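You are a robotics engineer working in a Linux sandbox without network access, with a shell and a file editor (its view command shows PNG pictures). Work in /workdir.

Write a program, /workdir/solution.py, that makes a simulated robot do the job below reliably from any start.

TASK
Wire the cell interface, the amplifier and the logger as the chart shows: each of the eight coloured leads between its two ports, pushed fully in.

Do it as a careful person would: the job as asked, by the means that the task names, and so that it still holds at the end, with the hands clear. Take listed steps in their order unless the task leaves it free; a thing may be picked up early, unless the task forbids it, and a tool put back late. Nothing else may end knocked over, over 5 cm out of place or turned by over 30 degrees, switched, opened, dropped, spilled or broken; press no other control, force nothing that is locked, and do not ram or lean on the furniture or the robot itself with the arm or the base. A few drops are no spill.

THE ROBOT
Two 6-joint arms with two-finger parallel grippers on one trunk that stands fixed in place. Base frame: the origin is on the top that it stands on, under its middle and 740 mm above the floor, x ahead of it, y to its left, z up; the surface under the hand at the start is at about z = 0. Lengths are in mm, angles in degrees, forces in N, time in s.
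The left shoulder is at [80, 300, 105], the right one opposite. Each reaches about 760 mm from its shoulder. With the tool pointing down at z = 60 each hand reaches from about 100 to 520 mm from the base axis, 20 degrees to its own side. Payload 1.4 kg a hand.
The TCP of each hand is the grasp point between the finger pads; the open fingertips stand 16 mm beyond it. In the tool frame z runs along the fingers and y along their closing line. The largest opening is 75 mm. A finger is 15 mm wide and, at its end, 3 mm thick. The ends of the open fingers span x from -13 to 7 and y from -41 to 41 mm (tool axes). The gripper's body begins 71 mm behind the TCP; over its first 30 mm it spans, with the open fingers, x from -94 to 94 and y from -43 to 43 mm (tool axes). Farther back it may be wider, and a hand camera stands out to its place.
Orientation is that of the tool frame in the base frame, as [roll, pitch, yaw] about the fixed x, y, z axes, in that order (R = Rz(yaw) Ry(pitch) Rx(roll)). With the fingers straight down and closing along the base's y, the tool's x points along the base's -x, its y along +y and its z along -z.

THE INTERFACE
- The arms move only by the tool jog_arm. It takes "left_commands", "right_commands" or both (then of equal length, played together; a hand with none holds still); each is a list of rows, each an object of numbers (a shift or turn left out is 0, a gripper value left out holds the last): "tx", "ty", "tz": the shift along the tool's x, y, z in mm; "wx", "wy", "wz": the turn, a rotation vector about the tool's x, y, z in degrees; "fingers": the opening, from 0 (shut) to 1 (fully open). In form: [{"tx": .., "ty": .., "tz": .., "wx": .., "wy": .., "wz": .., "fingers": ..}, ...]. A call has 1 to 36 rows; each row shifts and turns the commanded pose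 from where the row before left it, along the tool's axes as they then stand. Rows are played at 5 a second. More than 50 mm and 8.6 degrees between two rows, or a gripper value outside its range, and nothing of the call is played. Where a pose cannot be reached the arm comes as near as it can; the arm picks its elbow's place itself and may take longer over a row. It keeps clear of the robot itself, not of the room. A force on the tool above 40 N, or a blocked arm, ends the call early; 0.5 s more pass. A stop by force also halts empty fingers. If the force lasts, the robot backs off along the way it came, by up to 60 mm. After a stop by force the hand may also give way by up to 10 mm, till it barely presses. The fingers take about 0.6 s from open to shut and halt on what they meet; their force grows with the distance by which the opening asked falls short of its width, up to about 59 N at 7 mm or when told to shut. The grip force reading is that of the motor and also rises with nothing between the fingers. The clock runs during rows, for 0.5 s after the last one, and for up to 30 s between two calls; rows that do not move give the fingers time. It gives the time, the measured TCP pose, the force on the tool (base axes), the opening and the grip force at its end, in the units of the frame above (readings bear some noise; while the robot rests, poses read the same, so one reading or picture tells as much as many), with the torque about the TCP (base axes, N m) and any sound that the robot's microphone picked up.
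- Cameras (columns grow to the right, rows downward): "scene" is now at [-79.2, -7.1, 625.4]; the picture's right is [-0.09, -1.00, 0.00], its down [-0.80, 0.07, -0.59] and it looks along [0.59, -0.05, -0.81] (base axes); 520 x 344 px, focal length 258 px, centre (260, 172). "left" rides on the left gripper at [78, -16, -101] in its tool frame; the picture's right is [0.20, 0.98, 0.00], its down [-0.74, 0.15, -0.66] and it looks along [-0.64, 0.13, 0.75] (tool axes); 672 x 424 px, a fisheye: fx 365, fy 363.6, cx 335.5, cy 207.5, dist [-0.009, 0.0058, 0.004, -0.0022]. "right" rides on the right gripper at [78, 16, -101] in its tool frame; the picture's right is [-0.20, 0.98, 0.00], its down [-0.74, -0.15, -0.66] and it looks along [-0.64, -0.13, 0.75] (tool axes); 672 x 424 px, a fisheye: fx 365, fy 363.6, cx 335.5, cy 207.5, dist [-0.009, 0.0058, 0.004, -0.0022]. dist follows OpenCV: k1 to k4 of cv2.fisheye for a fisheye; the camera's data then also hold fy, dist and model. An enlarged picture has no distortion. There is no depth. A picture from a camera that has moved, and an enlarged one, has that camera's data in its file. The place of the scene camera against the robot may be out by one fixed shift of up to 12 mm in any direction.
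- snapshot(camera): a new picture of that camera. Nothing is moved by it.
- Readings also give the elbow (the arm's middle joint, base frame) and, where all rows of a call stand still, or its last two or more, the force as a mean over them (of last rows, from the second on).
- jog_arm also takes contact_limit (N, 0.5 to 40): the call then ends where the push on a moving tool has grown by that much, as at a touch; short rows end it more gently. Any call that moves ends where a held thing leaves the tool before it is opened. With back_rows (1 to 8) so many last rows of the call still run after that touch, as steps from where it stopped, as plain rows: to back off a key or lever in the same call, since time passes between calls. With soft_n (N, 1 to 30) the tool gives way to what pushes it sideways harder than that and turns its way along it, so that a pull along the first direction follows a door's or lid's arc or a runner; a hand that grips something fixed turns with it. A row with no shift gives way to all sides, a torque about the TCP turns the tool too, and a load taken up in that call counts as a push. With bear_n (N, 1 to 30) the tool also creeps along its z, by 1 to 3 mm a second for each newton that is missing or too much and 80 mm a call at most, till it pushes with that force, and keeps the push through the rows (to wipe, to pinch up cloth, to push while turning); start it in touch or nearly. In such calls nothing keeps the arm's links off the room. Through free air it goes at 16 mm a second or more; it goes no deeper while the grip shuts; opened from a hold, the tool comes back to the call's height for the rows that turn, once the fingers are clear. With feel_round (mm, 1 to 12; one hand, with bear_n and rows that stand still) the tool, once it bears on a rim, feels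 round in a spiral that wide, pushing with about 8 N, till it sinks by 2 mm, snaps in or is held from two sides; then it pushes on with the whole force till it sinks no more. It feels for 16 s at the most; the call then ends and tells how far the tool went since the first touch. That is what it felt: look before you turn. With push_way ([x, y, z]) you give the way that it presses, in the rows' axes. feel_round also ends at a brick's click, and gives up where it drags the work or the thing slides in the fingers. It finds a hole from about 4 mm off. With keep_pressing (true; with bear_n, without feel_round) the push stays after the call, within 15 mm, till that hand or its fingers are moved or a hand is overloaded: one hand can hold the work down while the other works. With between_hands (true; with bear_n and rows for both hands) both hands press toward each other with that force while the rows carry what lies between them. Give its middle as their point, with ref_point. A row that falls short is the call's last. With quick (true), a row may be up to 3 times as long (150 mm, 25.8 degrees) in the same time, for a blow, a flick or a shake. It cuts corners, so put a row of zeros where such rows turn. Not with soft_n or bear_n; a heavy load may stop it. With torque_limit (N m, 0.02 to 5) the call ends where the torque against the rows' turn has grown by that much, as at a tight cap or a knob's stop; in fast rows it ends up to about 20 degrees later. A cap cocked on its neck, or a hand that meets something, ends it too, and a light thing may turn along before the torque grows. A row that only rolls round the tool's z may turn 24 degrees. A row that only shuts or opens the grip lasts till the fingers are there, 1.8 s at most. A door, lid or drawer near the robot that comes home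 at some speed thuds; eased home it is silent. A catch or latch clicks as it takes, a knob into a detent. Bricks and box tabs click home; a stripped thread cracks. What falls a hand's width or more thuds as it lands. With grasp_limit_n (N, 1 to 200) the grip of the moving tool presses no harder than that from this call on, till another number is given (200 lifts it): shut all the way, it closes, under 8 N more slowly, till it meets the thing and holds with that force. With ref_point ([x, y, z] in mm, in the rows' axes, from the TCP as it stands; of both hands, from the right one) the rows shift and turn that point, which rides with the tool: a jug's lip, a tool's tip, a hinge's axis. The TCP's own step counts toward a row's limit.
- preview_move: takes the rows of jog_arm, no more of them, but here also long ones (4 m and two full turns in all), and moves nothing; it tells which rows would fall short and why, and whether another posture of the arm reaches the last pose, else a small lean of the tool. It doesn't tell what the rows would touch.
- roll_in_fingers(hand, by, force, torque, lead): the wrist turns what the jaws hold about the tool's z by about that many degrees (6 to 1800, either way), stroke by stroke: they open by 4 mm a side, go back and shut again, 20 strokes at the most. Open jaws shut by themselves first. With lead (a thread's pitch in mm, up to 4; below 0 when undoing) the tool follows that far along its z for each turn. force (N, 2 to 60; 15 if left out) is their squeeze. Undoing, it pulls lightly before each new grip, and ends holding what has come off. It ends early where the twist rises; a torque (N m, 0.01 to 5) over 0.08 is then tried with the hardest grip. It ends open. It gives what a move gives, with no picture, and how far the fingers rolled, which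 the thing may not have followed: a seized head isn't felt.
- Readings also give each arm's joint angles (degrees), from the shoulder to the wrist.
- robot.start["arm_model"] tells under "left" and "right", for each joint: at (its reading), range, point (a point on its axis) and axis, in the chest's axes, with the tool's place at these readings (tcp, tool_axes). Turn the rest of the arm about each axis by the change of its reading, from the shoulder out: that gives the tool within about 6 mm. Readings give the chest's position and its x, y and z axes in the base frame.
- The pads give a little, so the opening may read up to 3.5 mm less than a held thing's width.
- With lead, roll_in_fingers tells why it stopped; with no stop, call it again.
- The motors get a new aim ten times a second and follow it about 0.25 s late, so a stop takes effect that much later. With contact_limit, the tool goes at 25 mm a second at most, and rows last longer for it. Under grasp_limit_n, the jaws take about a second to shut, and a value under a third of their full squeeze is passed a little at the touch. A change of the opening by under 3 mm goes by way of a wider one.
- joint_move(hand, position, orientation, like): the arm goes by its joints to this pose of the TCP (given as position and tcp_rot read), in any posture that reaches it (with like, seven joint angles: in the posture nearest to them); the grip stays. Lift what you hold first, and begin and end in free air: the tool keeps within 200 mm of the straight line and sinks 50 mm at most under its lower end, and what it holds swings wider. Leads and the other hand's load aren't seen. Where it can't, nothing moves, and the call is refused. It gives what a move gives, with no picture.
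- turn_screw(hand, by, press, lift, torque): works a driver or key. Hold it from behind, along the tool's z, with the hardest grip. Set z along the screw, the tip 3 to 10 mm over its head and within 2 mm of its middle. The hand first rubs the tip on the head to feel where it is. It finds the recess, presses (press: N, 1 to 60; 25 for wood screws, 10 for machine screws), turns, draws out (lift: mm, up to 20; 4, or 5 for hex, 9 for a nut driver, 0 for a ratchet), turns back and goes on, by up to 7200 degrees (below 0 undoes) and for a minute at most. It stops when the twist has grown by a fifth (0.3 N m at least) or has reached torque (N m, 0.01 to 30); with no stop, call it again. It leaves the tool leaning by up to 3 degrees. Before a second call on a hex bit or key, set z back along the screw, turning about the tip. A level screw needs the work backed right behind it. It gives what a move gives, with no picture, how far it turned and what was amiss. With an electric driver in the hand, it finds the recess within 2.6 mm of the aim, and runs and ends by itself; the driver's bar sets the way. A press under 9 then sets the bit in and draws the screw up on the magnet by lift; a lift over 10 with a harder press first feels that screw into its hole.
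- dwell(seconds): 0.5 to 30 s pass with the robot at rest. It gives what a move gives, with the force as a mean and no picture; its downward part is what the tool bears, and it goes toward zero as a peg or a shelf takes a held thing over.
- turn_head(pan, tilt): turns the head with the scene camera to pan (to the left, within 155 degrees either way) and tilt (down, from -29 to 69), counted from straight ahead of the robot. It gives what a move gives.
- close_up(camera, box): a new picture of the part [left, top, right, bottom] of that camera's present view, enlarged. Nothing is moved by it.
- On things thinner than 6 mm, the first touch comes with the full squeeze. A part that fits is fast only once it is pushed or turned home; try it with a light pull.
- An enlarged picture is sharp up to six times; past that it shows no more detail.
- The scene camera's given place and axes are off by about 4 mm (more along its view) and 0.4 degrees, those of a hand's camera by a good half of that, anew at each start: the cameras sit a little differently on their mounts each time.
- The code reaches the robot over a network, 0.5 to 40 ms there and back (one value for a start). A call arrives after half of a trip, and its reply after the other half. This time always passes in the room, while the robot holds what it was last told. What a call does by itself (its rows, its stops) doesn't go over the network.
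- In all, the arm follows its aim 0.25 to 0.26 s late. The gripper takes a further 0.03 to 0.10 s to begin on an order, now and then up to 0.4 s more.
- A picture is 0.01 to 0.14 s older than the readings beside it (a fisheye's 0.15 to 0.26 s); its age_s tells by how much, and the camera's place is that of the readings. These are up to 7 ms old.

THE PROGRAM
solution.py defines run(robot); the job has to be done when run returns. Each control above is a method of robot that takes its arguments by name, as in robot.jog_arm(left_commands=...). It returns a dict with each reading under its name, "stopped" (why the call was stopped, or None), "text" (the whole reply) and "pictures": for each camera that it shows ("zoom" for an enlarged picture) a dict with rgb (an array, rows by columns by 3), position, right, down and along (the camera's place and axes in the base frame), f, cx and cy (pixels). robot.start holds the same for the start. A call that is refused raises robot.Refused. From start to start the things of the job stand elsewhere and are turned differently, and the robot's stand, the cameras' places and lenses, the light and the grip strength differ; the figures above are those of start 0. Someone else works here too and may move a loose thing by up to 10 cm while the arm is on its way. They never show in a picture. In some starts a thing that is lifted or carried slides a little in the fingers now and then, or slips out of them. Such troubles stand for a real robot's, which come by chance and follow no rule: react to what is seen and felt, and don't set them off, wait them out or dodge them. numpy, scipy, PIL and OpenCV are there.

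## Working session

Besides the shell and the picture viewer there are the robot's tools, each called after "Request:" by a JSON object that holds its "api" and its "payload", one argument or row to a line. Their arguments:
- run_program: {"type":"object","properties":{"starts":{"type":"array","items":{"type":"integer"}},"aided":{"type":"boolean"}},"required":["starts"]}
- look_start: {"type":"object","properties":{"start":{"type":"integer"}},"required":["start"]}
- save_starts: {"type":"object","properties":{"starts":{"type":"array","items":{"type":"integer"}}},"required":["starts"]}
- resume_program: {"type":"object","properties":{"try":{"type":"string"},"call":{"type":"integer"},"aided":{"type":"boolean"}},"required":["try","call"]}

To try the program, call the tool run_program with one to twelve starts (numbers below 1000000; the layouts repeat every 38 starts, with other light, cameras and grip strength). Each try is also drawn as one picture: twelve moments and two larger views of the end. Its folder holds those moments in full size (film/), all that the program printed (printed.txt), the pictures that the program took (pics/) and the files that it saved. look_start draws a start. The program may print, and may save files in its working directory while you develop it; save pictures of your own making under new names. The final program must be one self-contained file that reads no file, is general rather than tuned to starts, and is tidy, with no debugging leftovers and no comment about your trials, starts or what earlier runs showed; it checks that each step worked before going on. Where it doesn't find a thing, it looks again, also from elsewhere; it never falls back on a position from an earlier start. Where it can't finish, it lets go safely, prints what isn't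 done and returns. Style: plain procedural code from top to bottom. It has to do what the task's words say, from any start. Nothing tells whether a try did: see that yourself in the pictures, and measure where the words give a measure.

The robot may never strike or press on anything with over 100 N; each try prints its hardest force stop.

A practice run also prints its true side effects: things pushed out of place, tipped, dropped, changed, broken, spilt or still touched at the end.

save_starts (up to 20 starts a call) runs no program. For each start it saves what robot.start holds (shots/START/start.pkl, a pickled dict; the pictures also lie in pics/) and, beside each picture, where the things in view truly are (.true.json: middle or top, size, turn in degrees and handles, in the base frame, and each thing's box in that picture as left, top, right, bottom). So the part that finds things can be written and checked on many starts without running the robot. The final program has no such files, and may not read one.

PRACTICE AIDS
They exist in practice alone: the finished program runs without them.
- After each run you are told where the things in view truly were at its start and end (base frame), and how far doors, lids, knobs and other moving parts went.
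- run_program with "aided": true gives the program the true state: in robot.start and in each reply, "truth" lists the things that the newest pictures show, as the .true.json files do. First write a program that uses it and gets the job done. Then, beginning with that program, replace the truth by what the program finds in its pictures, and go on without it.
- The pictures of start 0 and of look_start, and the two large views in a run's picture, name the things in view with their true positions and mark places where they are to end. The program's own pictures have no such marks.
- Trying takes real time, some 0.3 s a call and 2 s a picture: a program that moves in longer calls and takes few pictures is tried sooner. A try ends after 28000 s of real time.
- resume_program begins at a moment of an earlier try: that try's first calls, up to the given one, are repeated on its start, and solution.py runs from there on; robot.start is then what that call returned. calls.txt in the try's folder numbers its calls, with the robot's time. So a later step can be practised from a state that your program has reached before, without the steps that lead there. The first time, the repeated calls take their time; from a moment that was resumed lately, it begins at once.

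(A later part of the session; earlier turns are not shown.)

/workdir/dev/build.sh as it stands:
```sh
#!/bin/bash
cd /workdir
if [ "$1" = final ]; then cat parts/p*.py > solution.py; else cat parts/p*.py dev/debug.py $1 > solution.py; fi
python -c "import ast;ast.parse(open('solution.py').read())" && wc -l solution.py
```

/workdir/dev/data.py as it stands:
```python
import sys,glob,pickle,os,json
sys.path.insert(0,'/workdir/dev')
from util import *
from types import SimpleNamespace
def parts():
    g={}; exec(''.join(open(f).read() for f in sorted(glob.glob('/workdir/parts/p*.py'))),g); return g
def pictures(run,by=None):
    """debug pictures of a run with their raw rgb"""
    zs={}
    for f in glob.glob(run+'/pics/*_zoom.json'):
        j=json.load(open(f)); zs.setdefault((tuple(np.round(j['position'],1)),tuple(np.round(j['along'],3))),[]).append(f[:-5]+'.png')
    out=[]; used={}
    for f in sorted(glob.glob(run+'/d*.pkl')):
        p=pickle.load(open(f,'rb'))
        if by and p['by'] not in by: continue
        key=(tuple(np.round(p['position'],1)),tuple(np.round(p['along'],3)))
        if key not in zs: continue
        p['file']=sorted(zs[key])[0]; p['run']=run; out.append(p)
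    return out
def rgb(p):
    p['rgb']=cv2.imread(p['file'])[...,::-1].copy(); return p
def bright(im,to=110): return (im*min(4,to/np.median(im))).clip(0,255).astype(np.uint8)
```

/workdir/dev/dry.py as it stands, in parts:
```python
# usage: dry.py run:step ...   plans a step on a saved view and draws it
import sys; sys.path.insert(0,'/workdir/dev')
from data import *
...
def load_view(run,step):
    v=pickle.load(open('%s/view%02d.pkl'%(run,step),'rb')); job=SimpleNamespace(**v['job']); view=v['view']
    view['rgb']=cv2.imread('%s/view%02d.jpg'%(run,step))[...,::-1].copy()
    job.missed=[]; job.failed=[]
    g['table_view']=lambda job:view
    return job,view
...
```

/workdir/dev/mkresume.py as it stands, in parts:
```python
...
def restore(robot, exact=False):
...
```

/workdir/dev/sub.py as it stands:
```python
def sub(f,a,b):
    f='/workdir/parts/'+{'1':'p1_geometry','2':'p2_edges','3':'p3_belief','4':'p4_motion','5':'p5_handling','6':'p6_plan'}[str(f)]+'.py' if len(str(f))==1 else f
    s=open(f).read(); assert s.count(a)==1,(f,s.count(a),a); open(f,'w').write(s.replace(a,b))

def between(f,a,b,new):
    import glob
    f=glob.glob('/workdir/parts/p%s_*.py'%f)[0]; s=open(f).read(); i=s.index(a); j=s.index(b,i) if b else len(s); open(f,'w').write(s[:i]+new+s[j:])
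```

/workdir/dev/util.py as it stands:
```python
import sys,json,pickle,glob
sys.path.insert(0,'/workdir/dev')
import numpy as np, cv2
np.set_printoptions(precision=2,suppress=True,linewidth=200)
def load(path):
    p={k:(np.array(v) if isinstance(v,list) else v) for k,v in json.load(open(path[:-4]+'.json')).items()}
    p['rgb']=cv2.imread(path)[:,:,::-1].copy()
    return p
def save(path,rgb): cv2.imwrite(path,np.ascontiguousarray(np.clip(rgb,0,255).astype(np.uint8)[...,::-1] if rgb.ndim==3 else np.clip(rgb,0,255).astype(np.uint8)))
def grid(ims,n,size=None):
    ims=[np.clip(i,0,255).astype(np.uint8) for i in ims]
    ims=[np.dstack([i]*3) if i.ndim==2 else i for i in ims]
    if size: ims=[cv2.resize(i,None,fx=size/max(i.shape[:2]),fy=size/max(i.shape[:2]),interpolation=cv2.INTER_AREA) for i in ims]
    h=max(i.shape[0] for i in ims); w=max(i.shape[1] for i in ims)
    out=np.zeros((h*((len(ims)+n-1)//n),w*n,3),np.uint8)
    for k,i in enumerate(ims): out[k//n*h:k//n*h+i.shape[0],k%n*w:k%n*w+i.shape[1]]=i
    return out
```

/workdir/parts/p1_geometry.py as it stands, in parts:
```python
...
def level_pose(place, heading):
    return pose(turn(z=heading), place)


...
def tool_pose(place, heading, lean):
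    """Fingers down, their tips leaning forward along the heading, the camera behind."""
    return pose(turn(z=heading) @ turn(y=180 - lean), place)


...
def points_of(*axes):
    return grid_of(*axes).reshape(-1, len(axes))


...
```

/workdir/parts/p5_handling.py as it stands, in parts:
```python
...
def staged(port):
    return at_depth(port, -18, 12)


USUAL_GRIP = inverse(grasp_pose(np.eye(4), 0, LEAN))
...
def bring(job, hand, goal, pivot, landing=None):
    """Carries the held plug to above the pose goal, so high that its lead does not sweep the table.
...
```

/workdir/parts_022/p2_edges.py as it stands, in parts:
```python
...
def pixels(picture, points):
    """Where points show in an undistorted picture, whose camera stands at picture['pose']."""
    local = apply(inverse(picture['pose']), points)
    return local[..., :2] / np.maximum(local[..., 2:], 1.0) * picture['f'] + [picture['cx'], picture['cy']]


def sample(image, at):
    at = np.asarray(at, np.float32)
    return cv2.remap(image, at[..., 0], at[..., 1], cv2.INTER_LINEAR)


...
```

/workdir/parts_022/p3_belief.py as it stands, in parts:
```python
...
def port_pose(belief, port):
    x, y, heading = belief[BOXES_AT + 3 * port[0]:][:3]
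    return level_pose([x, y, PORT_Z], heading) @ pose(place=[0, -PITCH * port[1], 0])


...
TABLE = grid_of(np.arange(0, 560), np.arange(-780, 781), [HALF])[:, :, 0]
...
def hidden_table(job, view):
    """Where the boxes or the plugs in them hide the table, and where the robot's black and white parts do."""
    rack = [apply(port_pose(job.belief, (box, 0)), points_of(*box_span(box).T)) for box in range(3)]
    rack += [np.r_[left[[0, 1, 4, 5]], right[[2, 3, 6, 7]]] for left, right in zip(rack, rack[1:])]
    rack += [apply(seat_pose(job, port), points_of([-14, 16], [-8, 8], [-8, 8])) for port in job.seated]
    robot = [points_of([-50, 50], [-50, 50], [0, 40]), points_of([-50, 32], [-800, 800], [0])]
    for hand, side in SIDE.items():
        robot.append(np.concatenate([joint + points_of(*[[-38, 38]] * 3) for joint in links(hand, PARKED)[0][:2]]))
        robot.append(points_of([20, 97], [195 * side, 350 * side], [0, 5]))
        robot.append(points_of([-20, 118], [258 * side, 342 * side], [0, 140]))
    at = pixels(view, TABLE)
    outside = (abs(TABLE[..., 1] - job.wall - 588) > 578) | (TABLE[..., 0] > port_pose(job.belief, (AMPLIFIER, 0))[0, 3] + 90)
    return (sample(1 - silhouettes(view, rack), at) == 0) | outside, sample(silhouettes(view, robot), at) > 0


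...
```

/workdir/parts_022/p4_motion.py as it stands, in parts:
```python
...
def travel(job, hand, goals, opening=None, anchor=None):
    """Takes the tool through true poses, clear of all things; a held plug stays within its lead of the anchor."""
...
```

View /workdir/tmp/a.jpg

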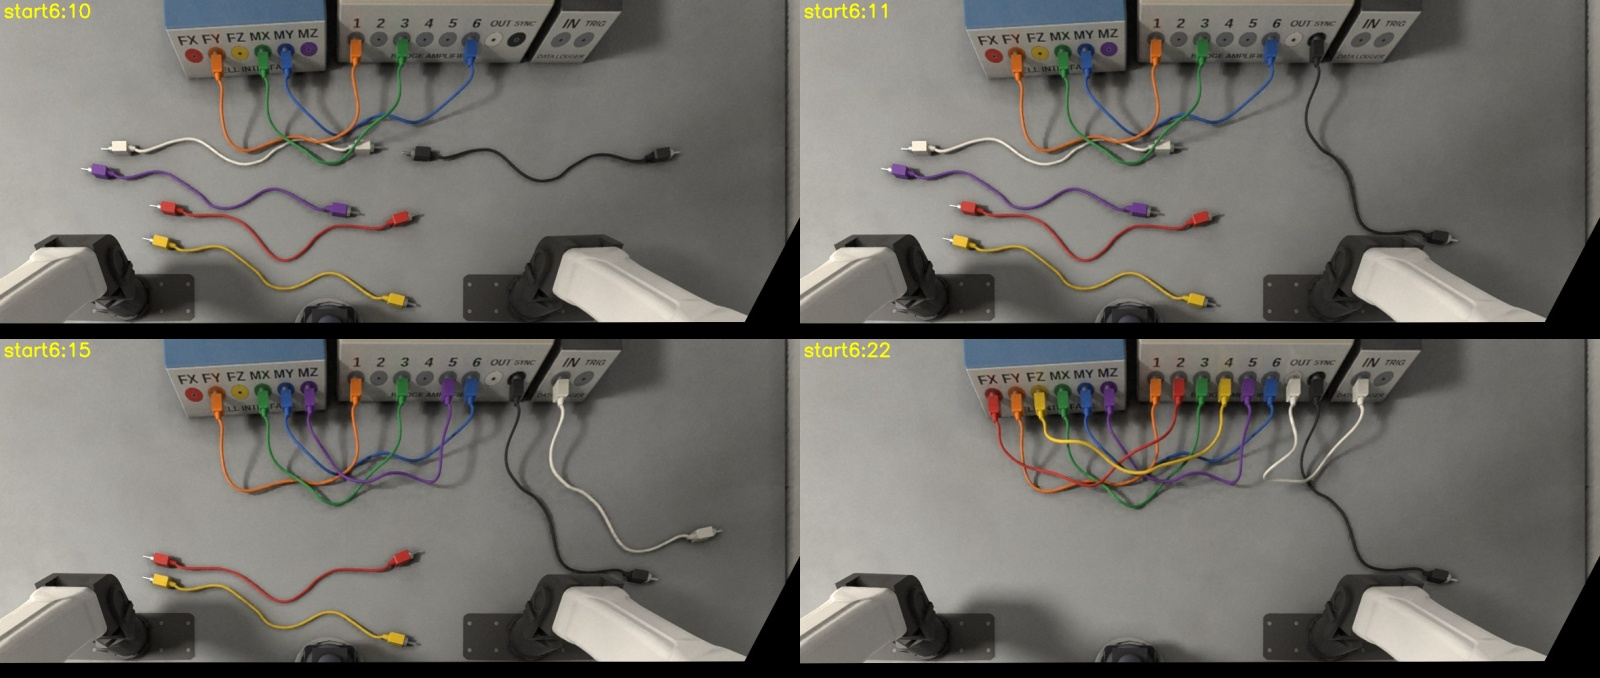

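```bash
cd /workdir && cat > dev/mask1.py <<'EOF'
import sys; sys.path.insert(0,'/workdir/dev')
from dry import *
ims=[]
for a in sys.argv[1:]:
    run,step=a.split(':'); job,view=load_view('runs/'+run,int(step))
    rack,robot=hidden_table(job,view)
    im=bright(sample(view['rgb'],pixels(view,TABLE))).copy()
    for m,c in ((robot,(0,255,0)),(rack,(255,0,0))):
        cs,_=cv2.findContours(np.uint8(m),cv2.RETR_LIST,cv2.CHAIN_APPROX_NONE); cv2.drawContours(im,cs,-1,c,1)
    im=im[::-1,::-1][330:].copy(); cv2.putText(im,a,(5,25),0,0.9,(255,255,0),2); ims.append(im)
save('tmp/a.jpg',grid(ims,1))
EOF
python dev/mask1.py 022_start6:11 022_start0:5 022_start19:12 022_start8:6
```

```text
(no output)
```

View /workdir/tmp/a.jpg

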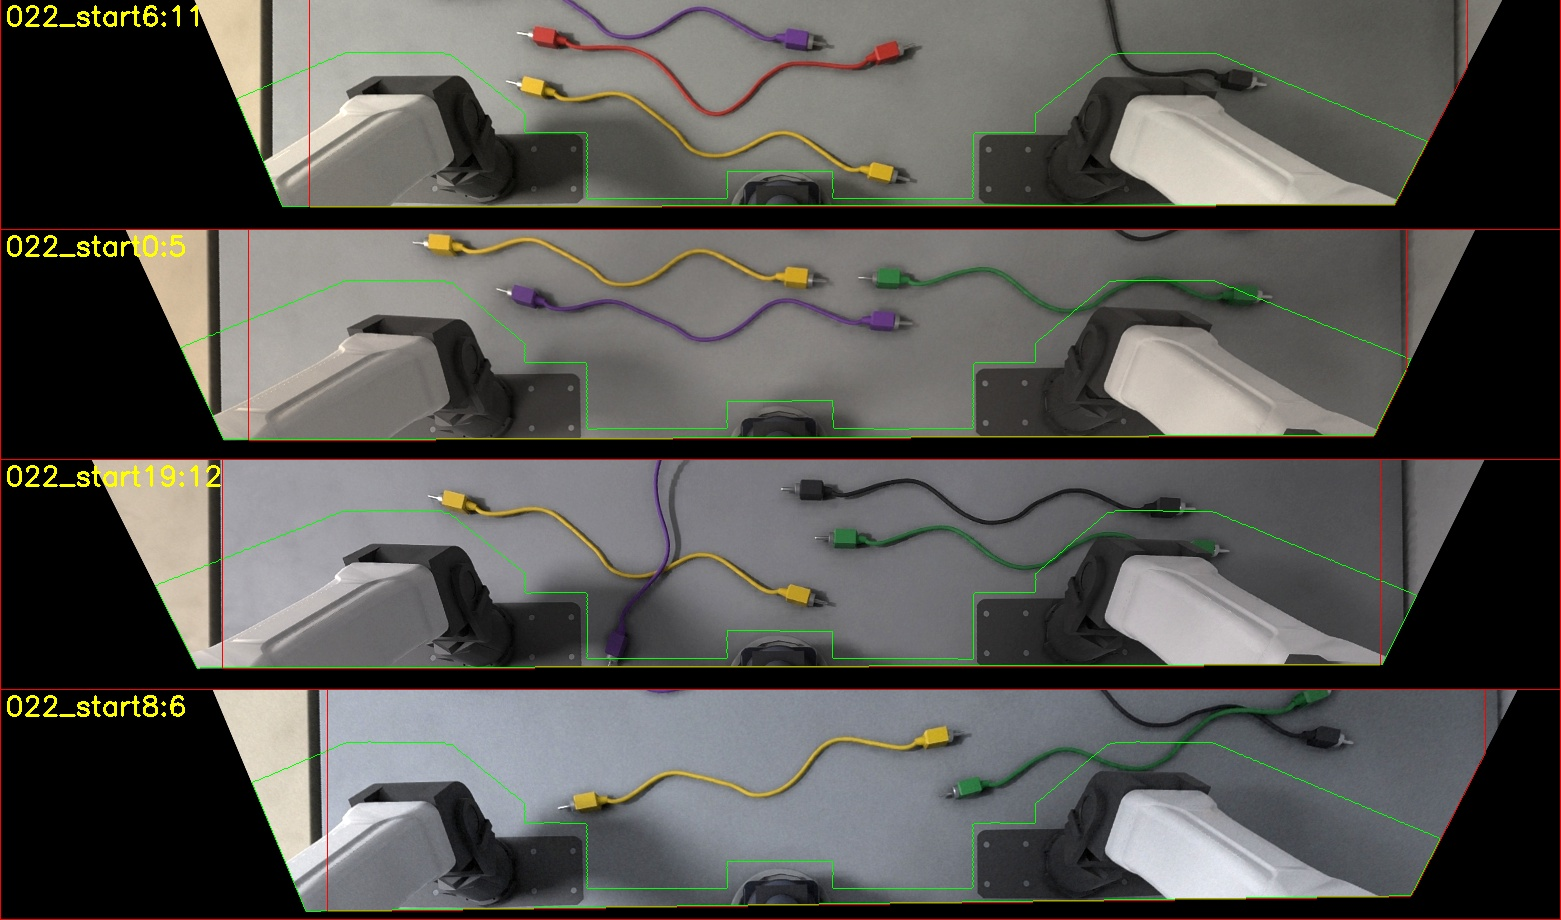

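```bash
cd /workdir && cat > tmp/ed2.py <<'EOF'
import sys; sys.path.insert(0,'/workdir/dev')
from sub import *
sub(3,"joint + points_of(*[[-38, 38]] * 3) for joint","joint + points_of([-38, 18], [-38, 38], [-15, 15]) for joint")
sub(3,"points_of([-20, 118], [258 * side, 342 * side], [0, 140])","points_of([-20, 106], [258 * side, 342 * side], [0, 138])")
EOF
python tmp/ed2.py; python dev/mask1.py 022_start6:11 022_start0:5 022_start19:12 022_start8:6 022_start3:6 022_start11:6
```

```text
(no output)
```

View /workdir/tmp/a.jpg

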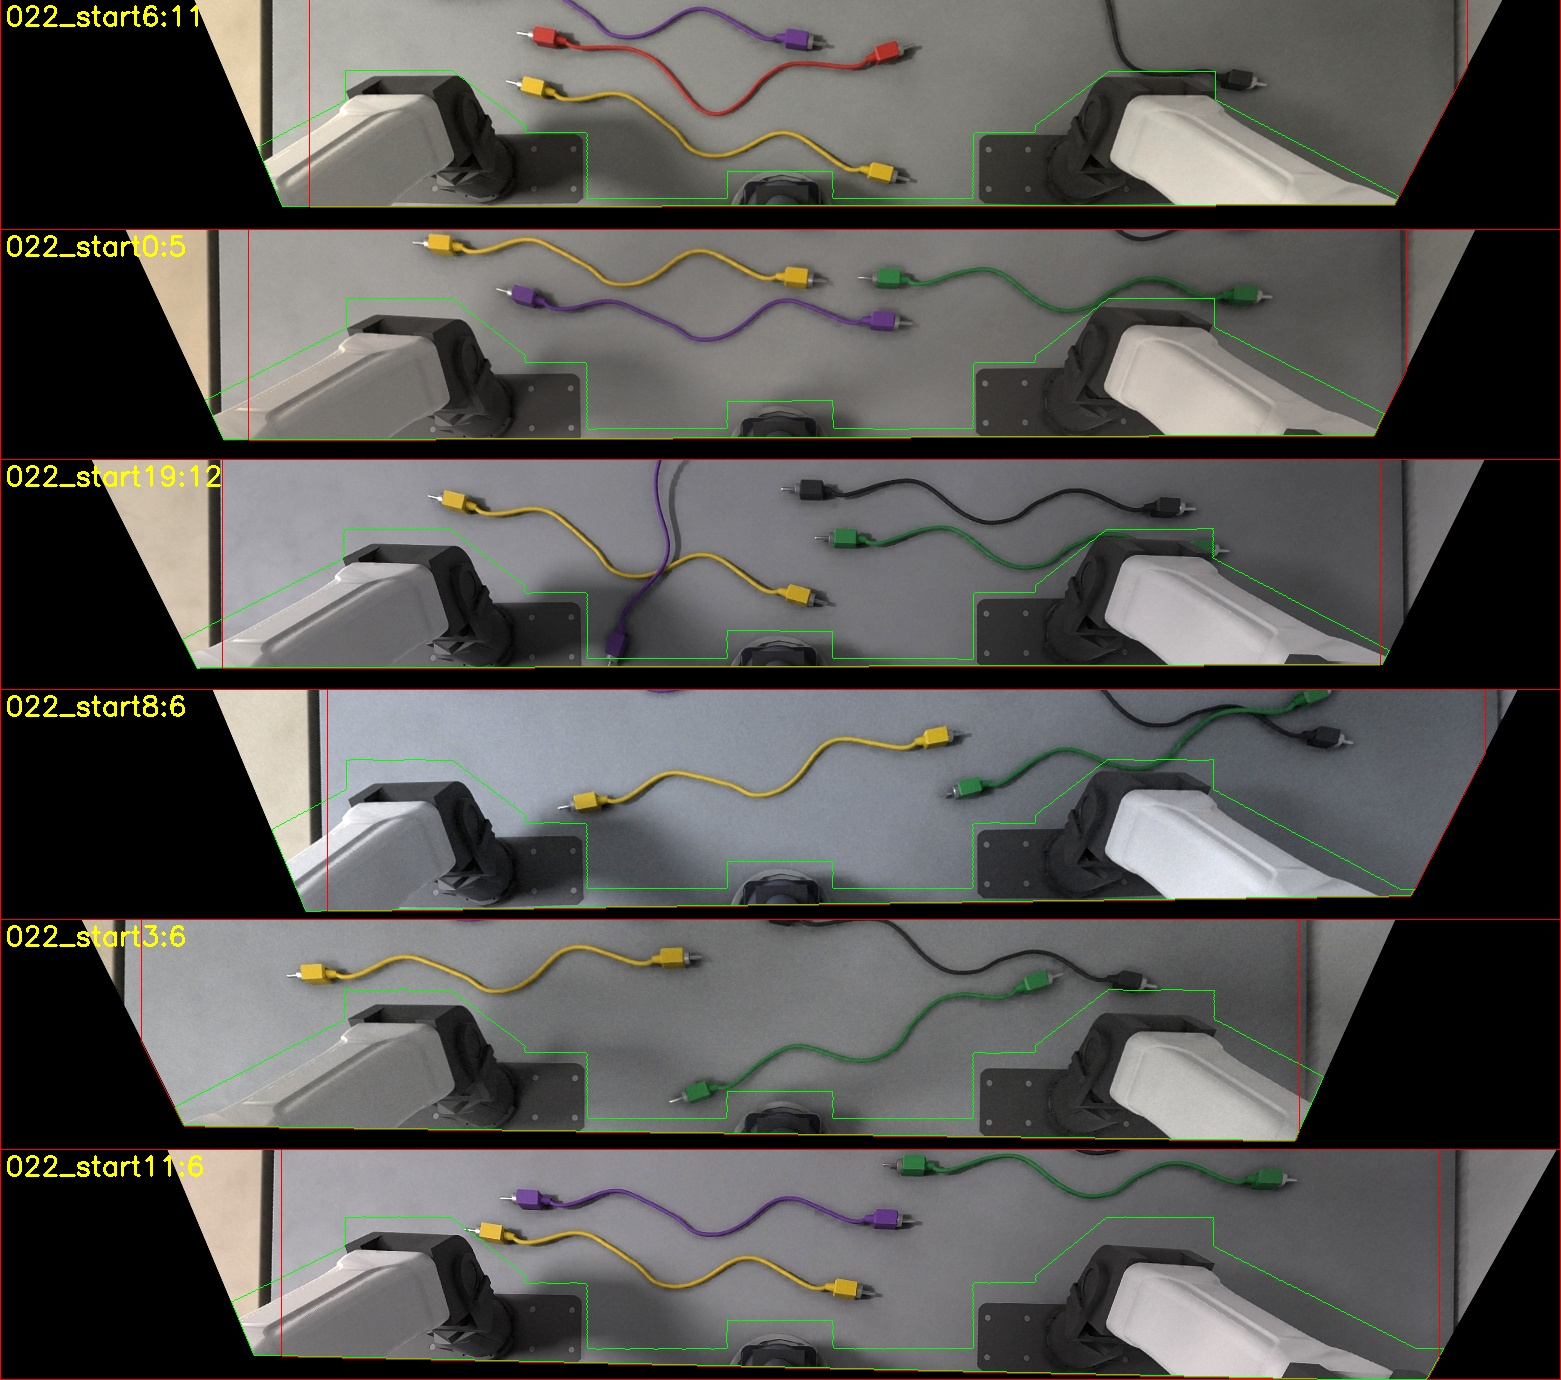

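```bash
cd /workdir && python - <<'EOF'
import sys; sys.path.insert(0,'/workdir/dev')
from sub import *
sub(3,"points_of([-38, 18], [-38, 38], [-15, 15])","points_of([-38, 22], [-38, 38], [-15, 15])")
sub(3,"[258 * side, 342 * side], [0, 138]","[258 * side, 346 * side], [0, 138]")
EOF
cat dev/fly.py dev/w5.py; python dev/w5.py 022_start19:11 0 | head -70
```

```text
import sys,glob,cv2; sys.path.insert(0,'/workdir/dev')
from util import *
ims=[]
for a in sys.argv[1:]:
    d,s=a.split(':')
    for f in sorted(glob.glob('runs/%s/fly*_s%02d.jpg'%(d,int(s)))):
        im=cv2.imread(f)[...,::-1]; im=(im*min(3,110/np.median(im))).clip(0,255).astype(np.uint8).copy(); cv2.putText(im,a[4:]+' '+f[-12:-8],(5,20),0,0.6,(255,255,0),2); ims.append(im)
save('tmp/a.jpg',grid(ims,3))
import sys; sys.path.insert(0,'/workdir/dev')
from dry import *
run,step=sys.argv[1].split(':'); job,view=load_view('runs/'+run,int(step)); table=g['survey'](job); s=choose_step(job,table)
print(s.plug.colour,s.port,s.landing[:2,3])
T=grasp_pose(s.plug.pose,*s.grasp); job.grip[s.hand]=grip_after(s.plug.pose,s.grasp[0],T)
g['where']=lambda job,hand:hover(T); job.reply={s.hand+'_gripper_width':13}
def fake(job,hand,aims,*a,**k):
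    for i,A in enumerate(aims):
        if i<int(sys.argv[2]) or i%2: continue
        T=true_pose(job.belief,hand,A); P=T@job.grip[hand]
        print(i,'bend',apply(P,BEND).round(),'cam',apply(T,[78,-16*SIDE[hand],-101]).round(),'head %.0f dip %.0f'%(heading_of(P),dip_of(P)),'roll %.0f'%np.degrees(np.arcsin(P[2,1])),joints_for(hand,A).round())
g['play']=fake
bring(job,s.hand,s.goal,s.pivot,s.landing)
purple (0, 5) [334.06 364.07]
0 bend [235. 336.  93.] cam [221. 254. 129.] head 69 dip 1 roll -0 [  1. -30. 135.  55. -37. -62.]
2 bend [233. 337. 137.] cam [202. 260. 173.] head 57 dip 0 roll 0 [  3. -34. 127.  57. -32. -47.]
4 bend [233. 317. 161.] cam [186. 248. 198.] head 45 dip 1 roll -0 [ -3. -35. 122.  60. -28. -40.]
6 bend [228. 299. 185.] cam [168. 242. 222.] head 33 dip 1 roll -0 [ -8. -36. 117.  63. -24. -33.]
8 bend [221. 283. 209.] cam [149. 240. 245.] head 20 dip 0 roll -0 [-13. -36. 112.  65. -20. -26.]
10 bend [215. 260. 232.] cam [136. 233. 267.] head 8 dip 0 roll -0 [-21. -35. 106.  69. -18. -23.]
12 bend [206. 229. 254.] cam [123. 218. 289.] head -4 dip 0 roll -0 [-32. -32.  99.  72. -18. -23.]
14 bend [198. 199. 269.] cam [113. 203. 300.] head -14 dip -3 roll 0 [-44. -31.  96.  72. -20. -22.]
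16 bend [190. 167. 280.] cam [104. 187. 301.] head -23 dip -10 roll 0 [-57. -32.  96.  67. -25. -22.]
18 bend [180. 133. 287.] cam [ 92. 154. 299.] head -24 dip -16 roll 1 [-71. -29.  96.  65. -38. -30.]
20 bend [166.  90. 294.] cam [ 76. 103. 290.] head -18 dip -26 roll 0 [-88. -23.  94.  67. -60. -46.]
22 bend [164.  86. 336.] cam [ 77. 109. 336.] head -25 dip -24 roll -0 [-85. -20.  81.  69. -51. -36.]
24 bend [165.  86. 378.] cam [ 81. 121. 377.] head -32 dip -24 roll -1 [-82. -17.  68.  71. -43. -27.]
26 bend [166.  90. 417.] cam [ 88. 136. 413.] head -41 dip -26 roll -0 [-80. -13.  55.  74. -35. -17.]
28 bend [189. 120. 420.] cam [105. 153. 405.] head -32 dip -33 roll 1 [-78. -22.  66.  65. -43. -15.]
30 bend [206. 155. 417.] cam [120. 173. 393.] head -22 dip -39 roll -0 [-76. -30.  78.  56. -52. -13.]
32 bend [230. 186. 417.] cam [142. 187. 393.] head -12 dip -39 roll -0 [-66. -30.  78.  56. -52. -13.]
34 bend [247. 220. 417.] cam [160. 205. 393.] head -1 dip -39 roll -0 [-55. -31.  77.  57. -53. -13.]
36 bend [262. 239. 415.] cam [180. 205. 394.] head 13 dip -38 roll -0 [-50. -26.  73.  62. -59. -19.]
38 bend [275. 261. 415.] cam [204. 209. 394.] head 25 dip -38 roll -0 [-44. -21.  69.  67. -66. -26.]
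40 bend [287. 284. 417.] cam [229. 219. 393.] head 38 dip -39 roll -0 [-38. -16.  65.  72. -73. -33.]
42 bend [309. 311. 413.] cam [247. 246. 402.] head 36 dip -31 roll 1 [-21. -12.  58.  71. -52. -24.]
44 bend [327. 349. 417.] cam [261. 287. 413.] head 33 dip -26 roll -0 [ -3.  -8.  52.  70. -32. -16.]
46 bend [350. 377. 416.] cam [281. 318. 414.] head 31 dip -25 roll -0 [  7.  -4.  50.  67. -21. -10.]
48 bend [368. 414. 417.] cam [297. 357. 413.] head 28 dip -26 roll -0 [ 16.  -1.  48.  63. -10.  -5.]
50 bend [369. 414. 383.] cam [296. 361. 389.] head 26 dip -19 roll 0 [18. -1. 54. 64. -7. -4.]
52 bend [368. 414. 350.] cam [294. 364. 366.] head 24 dip -13 roll 0 [19. -1. 60. 64. -3. -3.]
54 bend [361. 368. 346.] cam [285. 322. 362.] head 21 dip -13 roll -0 [10. -5. 65. 64. -8. -7.]
56 bend [354. 329. 338.] cam [275. 287. 355.] head 18 dip -13 roll -0 [  2.  -9.  70.  63. -12. -10.]
58 bend [348. 296. 328.] cam [268. 257. 344.] head 16 dip -13 roll -0 [ -6. -11.  75.  62. -17. -14.]
60 bend [343. 263. 312.] cam [261. 227. 334.] head 13 dip -10 roll -0 [-13. -11.  76.  64. -19. -18.]
62 bend [336. 229. 293.] cam [257. 198. 324.] head 11 dip -3 roll -0 [-19.  -7.  75.  69. -20. -23.]
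64 bend [331. 196. 269.] cam [253. 167. 305.] head 9 dip 0 roll -0 [-25.  -5.  78.  68. -21. -27.]
66 bend [325. 162. 237.] cam [245. 137. 272.] head 6 dip 0 roll -0 [-32.  -6.  87.  62. -24. -31.]
68 bend [323. 133. 201.] cam [242. 111. 234.] head 4 dip -2 roll 0 [-38.  -6.  96.  53. -27. -33.]
70 bend [325. 110. 164.] cam [241.  90. 191.] head 3 dip -6 roll 1 [-42.  -6. 106.  41. -31. -35.]
72 bend [319.  92. 126.] cam [233.  73. 148.] head 2 dip -9 roll 0 [-47.  -6. 116.  29. -35. -36.]
74 bend [307.  79.  90.] cam [220.  62. 106.] head 0 dip -13 roll 0 [-52.  -6. 125.  18. -40. -37.]
76 bend [307.  79.  71.] cam [225.  62. 107.] head 0 dip 0 roll 0 [-47.   1. 118.  27. -28. -39.]
```

```bash
cd /workdir && python dev/fly.py 022_start19:11 022_start8:9 022_start6:10 022_start5:4
```

```text
(no output)
```

View /workdir/tmp/a.jpg

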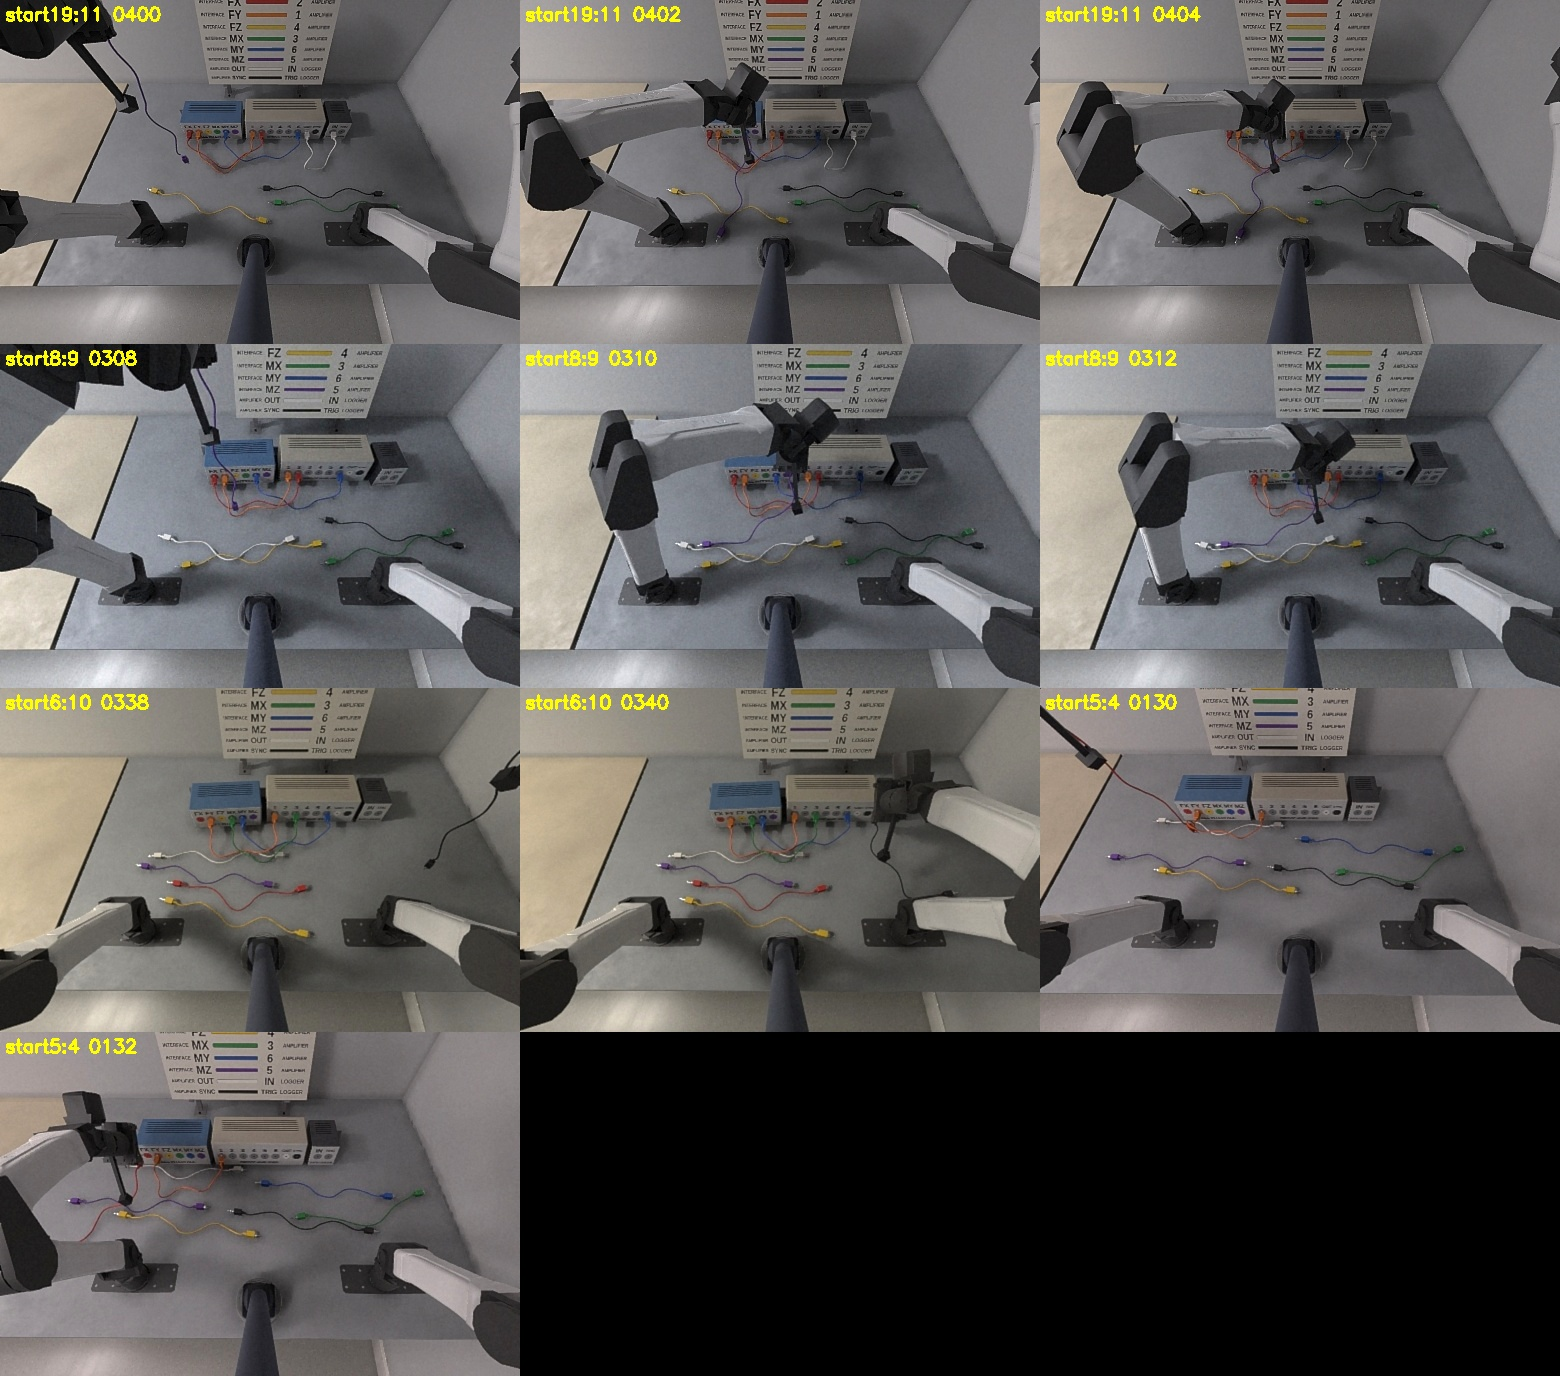

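```bash
cd /workdir && sed -n 396,408p runs/022_start19/calls.txt | cut -c1-200; cat dev/mkresume.py; cat dev/exp_common.py | head -40; ls runs/022_start19/pics | head -5; ls runs/022_start19 | grep -v '^d0\|^fly\|^view'
```

```text
396 551.0 s dwell
397 552.3 s jog_arm
398 553.6 s jog_arm
399 555.1 s jog_arm
400 563.1 s jog_arm
401 563.2 s snapshot
402 570.9 s jog_arm
403 570.9 s snapshot
404 572.4 s jog_arm
405 572.4 s snapshot
406 573.5 s jog_arm
407 573.6 s close_up
408 574.6 s joint_move
# usage: mkresume.py run_dir call expfile : builds solution.py with the job state of that moment embedded
import sys,glob,pickle,base64,subprocess
d,call,exp=sys.argv[1],int(sys.argv[2]),sys.argv[3]
job=None
for f in sorted(glob.glob(d+'/view*.pkl')):
    v=pickle.load(open(f,'rb'))
    if v['call']<=call: job=v['job']
info={}
for f in sorted(glob.glob(d+'/d*.pkl')):
    p=pickle.load(open(f,'rb'))
    if p['call']<=call:
        for name,args,st in p.get('args',[]): info[name]=args
import json
start={h:json.load(open(d+'/pics/000_%s.json'%h)) for h in ('left','right')}
blob=base64.b64encode(pickle.dumps((job,info,start))).decode()
open('/workdir/tmp/extra.py','w').write('''
import base64
def restore(robot, exact=False):
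    state, info, first = pickle.loads(base64.b64decode(%r))
    r = _Robot(robot); _CALLS[0] = %d
    job = SimpleNamespace(**state); job.robot, job.reply, job.lessons = r, robot.dwell(seconds=0.5) if 'left_position' not in robot.start else robot.start, []
    if not exact: job.aim = {hand: read_pose(job.reply, hand) for hand in SIDE}
    _JOB[0] = job
    class R(_Robot):
        start = dict(pictures={h: dict(p, rgb=np.zeros((424, 672, 3), np.uint8)) for h, p in first.items()})
    job.robot = R(robot)
    return job, info
'''%(blob,call)+open(exp).read())
subprocess.run(['/workdir/dev/build.sh','/workdir/tmp/extra.py'])
import pickle
np.set_printoptions(precision=2,suppress=True,linewidth=200)
CMD={}
LOG=[]
def rows_to(hand, A, B, mm=40, deg=7):
    qa,qb=ik(hand,A),ik(hand,B)
    n=1
    while True:
        Ts=[A]+[fk(hand,qa+(qb-qa)*k/n) for k in range(1,n)]+[B]
        rows=[step(a,b) for a,b in zip(Ts,Ts[1:])]
        if all(np.linalg.norm([r['tx'],r['ty'],r['tz']])<mm and np.linalg.norm([r['wx'],r['wy'],r['wz']])<deg for r in rows): return rows
        n+=1
def line_rows(A,B,mm=20,deg=5):
    D=inv(A)@B
    w=Rotation.from_matrix(D[:3,:3]).as_rotvec()
    n=int(max(np.linalg.norm(D[:3,3])/mm,np.degrees(np.linalg.norm(w))/deg))+1
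    Ts=[A@frame(Rotation.from_rotvec(w*k/n).as_matrix(),D[:3,3]*k/n) for k in range(n+1)]
    return [step(a,b) for a,b in zip(Ts,Ts[1:])]
def go(robot,hand,B,fingers=None,line=False,mm=None,rest=1,**kw):
    rows=line_rows(CMD[hand],B,mm or 20) if line else rows_to(hand,CMD[hand],B)
    rows+= [{} for _ in range(rest)]
    rows=[dict(r) if r else {'tx':0.0} for r in rows]
    if fingers is not None:
        for r in rows: r['fingers']=fingers
    for k in range(0,len(rows),36):
        r=robot.jog_arm(**{hand+'_commands':rows[k:k+36]},**kw)
        if r['stopped']: print('STOP',r['stopped']); break
    CMD[hand]=B.copy()
    for k in r:
        if 'reach' in k: print(k,r[k])
    return r
def show(r,hand,tag=''):
    T=tcp(r,hand)
    e=Rotation.from_matrix(T[:3,:3]@CMD[hand][:3,:3].T).as_rotvec(degrees=True)
    print(tag,hand,'t',r['t'],'p',T[:3,3],'err',T[:3,3]-CMD[hand][:3,3],e,'dq',ik(hand,T)-ik(hand,CMD[hand]),'F',r[hand+'_ft_force'],'w',r[hand+'_gripper_width'],r[hand+'_finger_force'])
def init(robot):
    for h in SIDE: CMD[h]=tcp(robot.start,h)
def keep(tag,r,state=None):
    LOG.append((tag,r,state))
def dump(name='log.pkl'):
000_left.json
000_left.png
000_right.json
000_right.png
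000_scene.json
calls.txt
film
film.png
log.txt
pics
printed.txt
solution.py
```

```bash
cd /workdir && grep -A12 -- '-> s11' runs/022_start19/log.txt | cut -c1-150 | head -6; cat > tmp/exp_fly.py <<'EOF'
_play = play
def play(job, hand, aims, pace=45, opening=None, rest=1, free=True, **options):
    if len(aims) < 50: return _play(job, hand, aims, pace, opening, rest, free, **options)
    cuts = [0, 20, 36] + list(range(44, len(aims), 4)) + [len(aims)]
    for a, b in zip(cuts, cuts[1:]):
        _play(job, hand, aims[a:b], pace, opening, 0, False)
        for cam in ('scene', 'right'):
            im = job.robot.snapshot(camera=cam)['pictures'][cam]['rgb']
            cv2.imwrite('%s%02d.jpg' % (cam, b), im[..., ::-1])
def run(robot):
    job, info = restore(robot); job.failed = []; job.engaged = False
    travel(job, 'right', [tool_pose([250, -120, 260], 75, 40)], 75)
    job.grip['left'] = USUAL_GRIP
    bring.__globals__['_FLY'] = type('X', (list,), {'__setitem__': lambda *a: None})([False])
    bring(job, 'left', staged(port_pose(job.belief, (0, 5))), np.array([166., 90, 7]), level_pose([334, 364, 7], 56))
EOF
python dev/mkresume.py runs/022_start19 399 tmp/exp_fly.py
```

```text
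[390 t536]    -> s11 purple [246. 386.] 75 left grasp 0 42 cost 2999 port (0, 5) land 334 364 56 cpu 2.7
[392 t546]   lying off [-0.   1.4  1.3  0.6  0.  -0.6] score 0.70
[398 t554]   shut 12.8 off [ 0.2  0.2 -0.4] z 8.3
[399 t555]   bring pivot [163.4  91.4   7. ]
[407 t574]   port (0, 5) off [-0.7 -2.2 -0.2  0.1 -0.1 -0.2] share 0.99
[407 t574]   tip [-20.5   1.9  12. ] rot [0.1 1.  0.1] slip [-2.5  0.7 -0.   0.9] sh 0.53 0.99
1728 solution.py
```

Request:
{"api": "resume_program", "payload": {
  "try": "022_start19",
  "call": 399
}}

```text
start 19: the program ran to its end; ended at 582 s after 37 calls; force stops 0; side effects: sc purple a is still touched; picture: runs/023_start19/film.png
truly, at the start (base frame, mm): yellow lead middle [147.0, 151.0, 3.0]; yellow plug middle [196.0, 327.0, 7.0], turned -90.0 degrees; yellow plug middle [96.0, -24.0, 7.0], turned -127.0 degrees; purple lead middle [207.0, 211.0, 3.0]; purple plug middle [255.0, 387.0, 7.0], turned -91.0 degrees; purple plug middle [157.0, 35.0, 7.0], turned -127.0 degrees; white lead middle [306.0, 243.0, 3.0]; white plug middle [309.0, 425.0, 7.0], turned -70.0 degrees; white plug middle [302.0, 61.0, 7.0], turned -107.0 degrees; red lead middle [363.0, 91.0, 3.0]; red plug middle [341.0, 272.0, 7.0], turned -66.0 degrees; red plug middle [383.0, -91.0, 7.0], turned -103.0 degrees; green lead middle [148.0, -245.0, 3.0]; green plug middle [155.0, -62.0, 7.0], turned -71.0 degrees; black lead middle [194.0, -211.0, 3.0]; black plug middle [204.0, -29.0, 7.0], turned -72.0 degrees
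truly, at the end (base frame, mm): yellow lead middle [146.0, 151.0, 3.0]; yellow plug middle [196.0, 327.0, 7.0], turned -85.0 degrees; yellow plug middle [96.0, -25.0, 7.0], turned 154.0 degrees; purple lead middle [295.0, 167.0, 33.0]; purple plug middle [369.0, 77.0, 71.0], turned 27.0 degrees; purple plug middle [347.0, 329.0, 8.0], turned 153.0 degrees; white lead middle [308.0, -208.0, 33.0]; white plug middle [398.0, -179.0, 42.0], turned 26.0 degrees; white plug middle [399.0, -273.0, 42.0], turned -173.0 degrees; red lead middle [324.0, 109.0, 22.0]; red plug middle [398.0, 235.0, 42.0], turned 22.0 degrees; red plug middle [399.0, -19.0, 42.0], turned -117.0 degrees; green lead middle [148.0, -245.0, 3.0]; green plug middle [155.0, -62.0, 7.0], turned -71.0 degrees; black lead middle [194.0, -212.0, 3.0]; black plug middle [204.0, -29.0, 7.0], turned -69.0 degrees
```

```bash
cd /workdir; ls runs/023_start19 | head -50; python - <<'EOF'
import sys,glob,cv2; sys.path.insert(0,'/workdir/dev')
from util import *
ims=[]
for f in sorted(glob.glob('runs/023_start19/right*.jpg')):
    im=cv2.imread(f)[...,::-1]; im=(im*min(3,110/np.median(im))).clip(0,255).astype(np.uint8).copy(); cv2.putText(im,f[-6:-4],(5,30),0,1,(255,255,0),2); ims.append(im)
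save('tmp/a.jpg',grid(ims,3,530))
EOF
```

```text
calls.txt
film
film.png
log.txt
pics
printed.txt
right20.jpg
right36.jpg
right44.jpg
right48.jpg
right52.jpg
right56.jpg
right60.jpg
right64.jpg
right68.jpg
right72.jpg
right76.jpg
right77.jpg
scene20.jpg
scene36.jpg
scene44.jpg
scene48.jpg
scene52.jpg
scene56.jpg
scene60.jpg
scene64.jpg
scene68.jpg
scene72.jpg
scene76.jpg
scene77.jpg
solution.py
```

View /workdir/tmp/a.jpg

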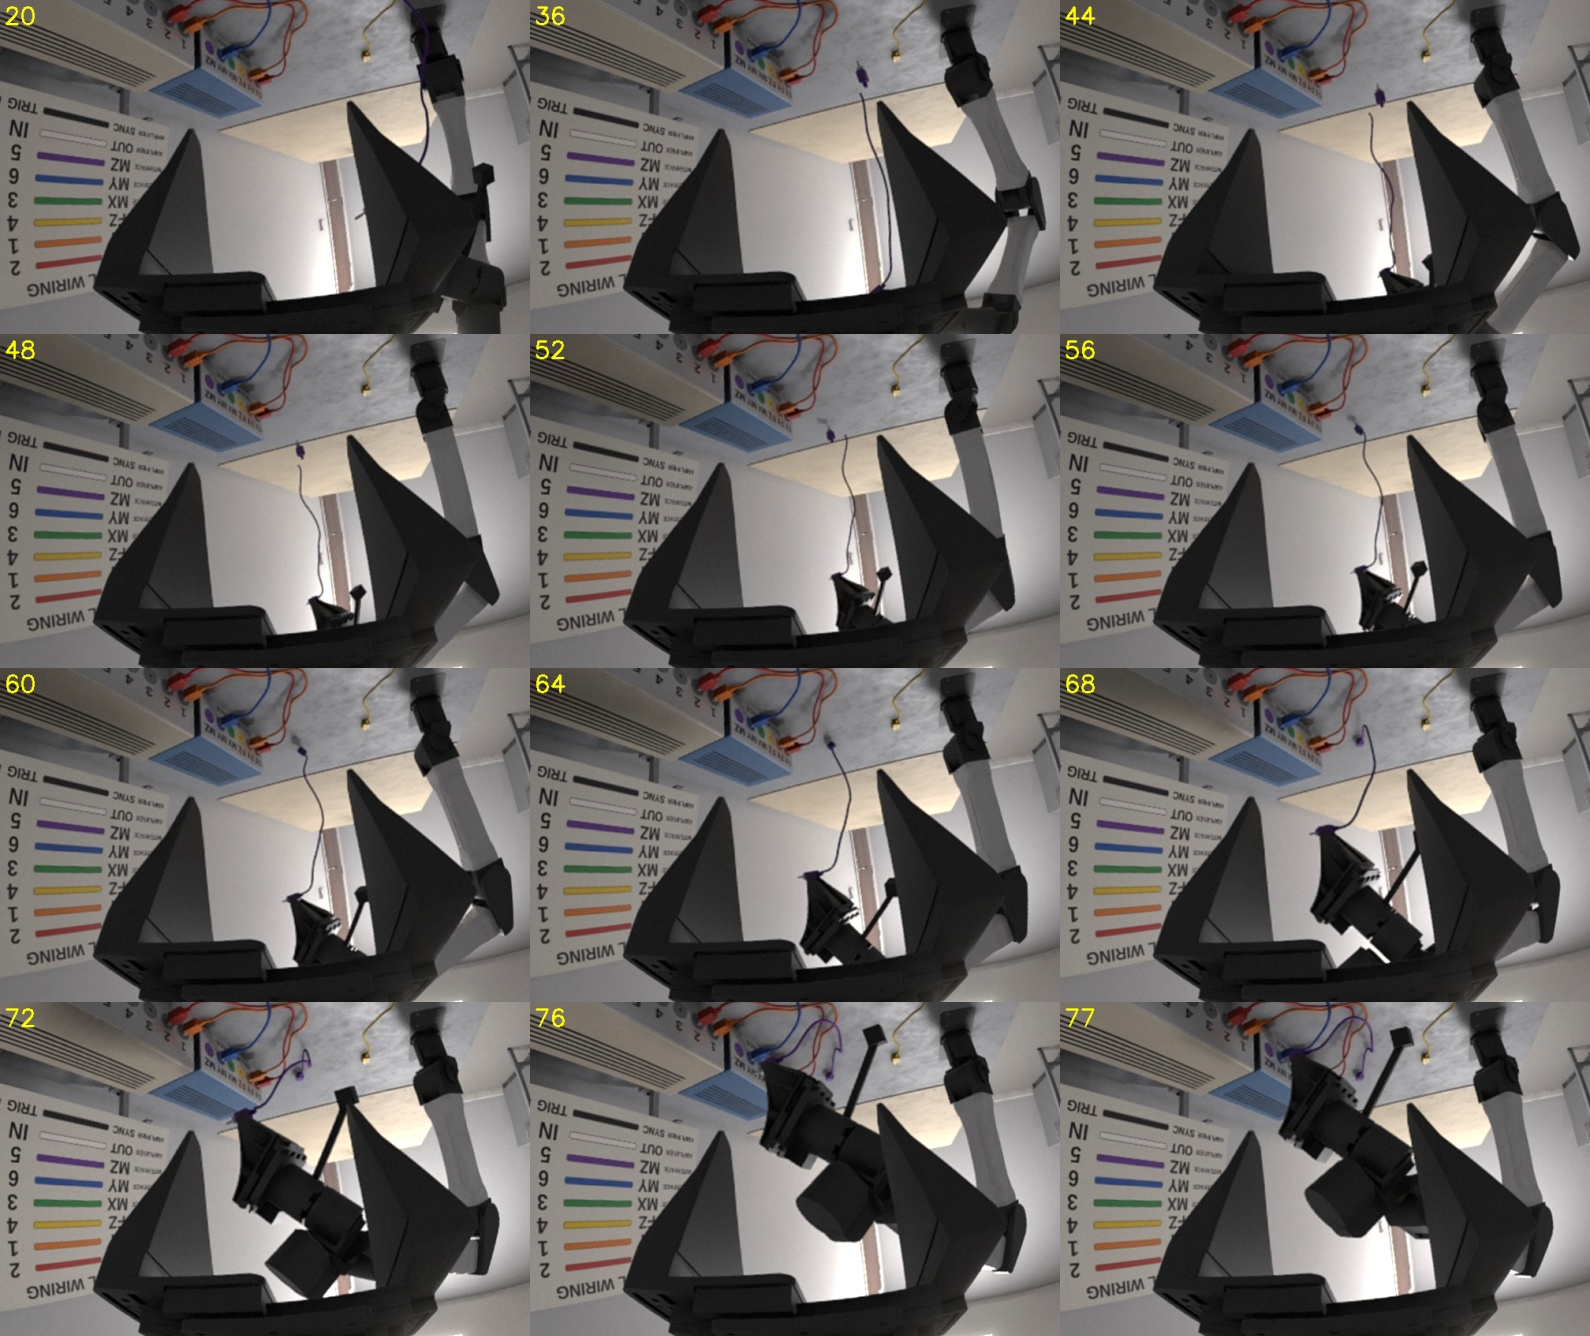

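```bash
cd /workdir && cat > tmp/exp_fly.py <<'EOF'
_play = play
CUT = 58
def play(job, hand, aims, pace=45, opening=None, rest=1, free=True, **options):
    if len(aims) < 50: return _play(job, hand, aims, pace, opening, rest, free, **options)
    cuts = [0, 36, CUT] + list(range(CUT + 4, len(aims), 4)) + [len(aims)]
    for a, b in zip(cuts, cuts[1:]):
        _play(job, hand, aims[a:b], pace, opening, 0, False)
        for cam in ('scene', 'right') if a else ():
            im = job.robot.snapshot(camera=cam)['pictures'][cam]['rgb']
            cv2.imwrite('%s%02d.jpg' % (cam, b), im[..., ::-1])
def run(robot):
    job, info = restore(robot); job.failed = []; job.engaged = False
    job.grip['left'] = USUAL_GRIP
    bring.__globals__['_FLY'] = type('X', (list,), {'__setitem__': lambda *a: None})([False])
    bring(job, 'left', staged(port_pose(job.belief, (0, 5))), np.array([163.4, 91.4, 7]), level_pose([334.06, 364.07, 7], 56))
EOF
sed -i 's/^CUT = 58/CUT = 72/' tmp/exp_fly.py; python dev/mkresume.py runs/022_start19 399 tmp/exp_fly.py
```

```text
1728 solution.py
```

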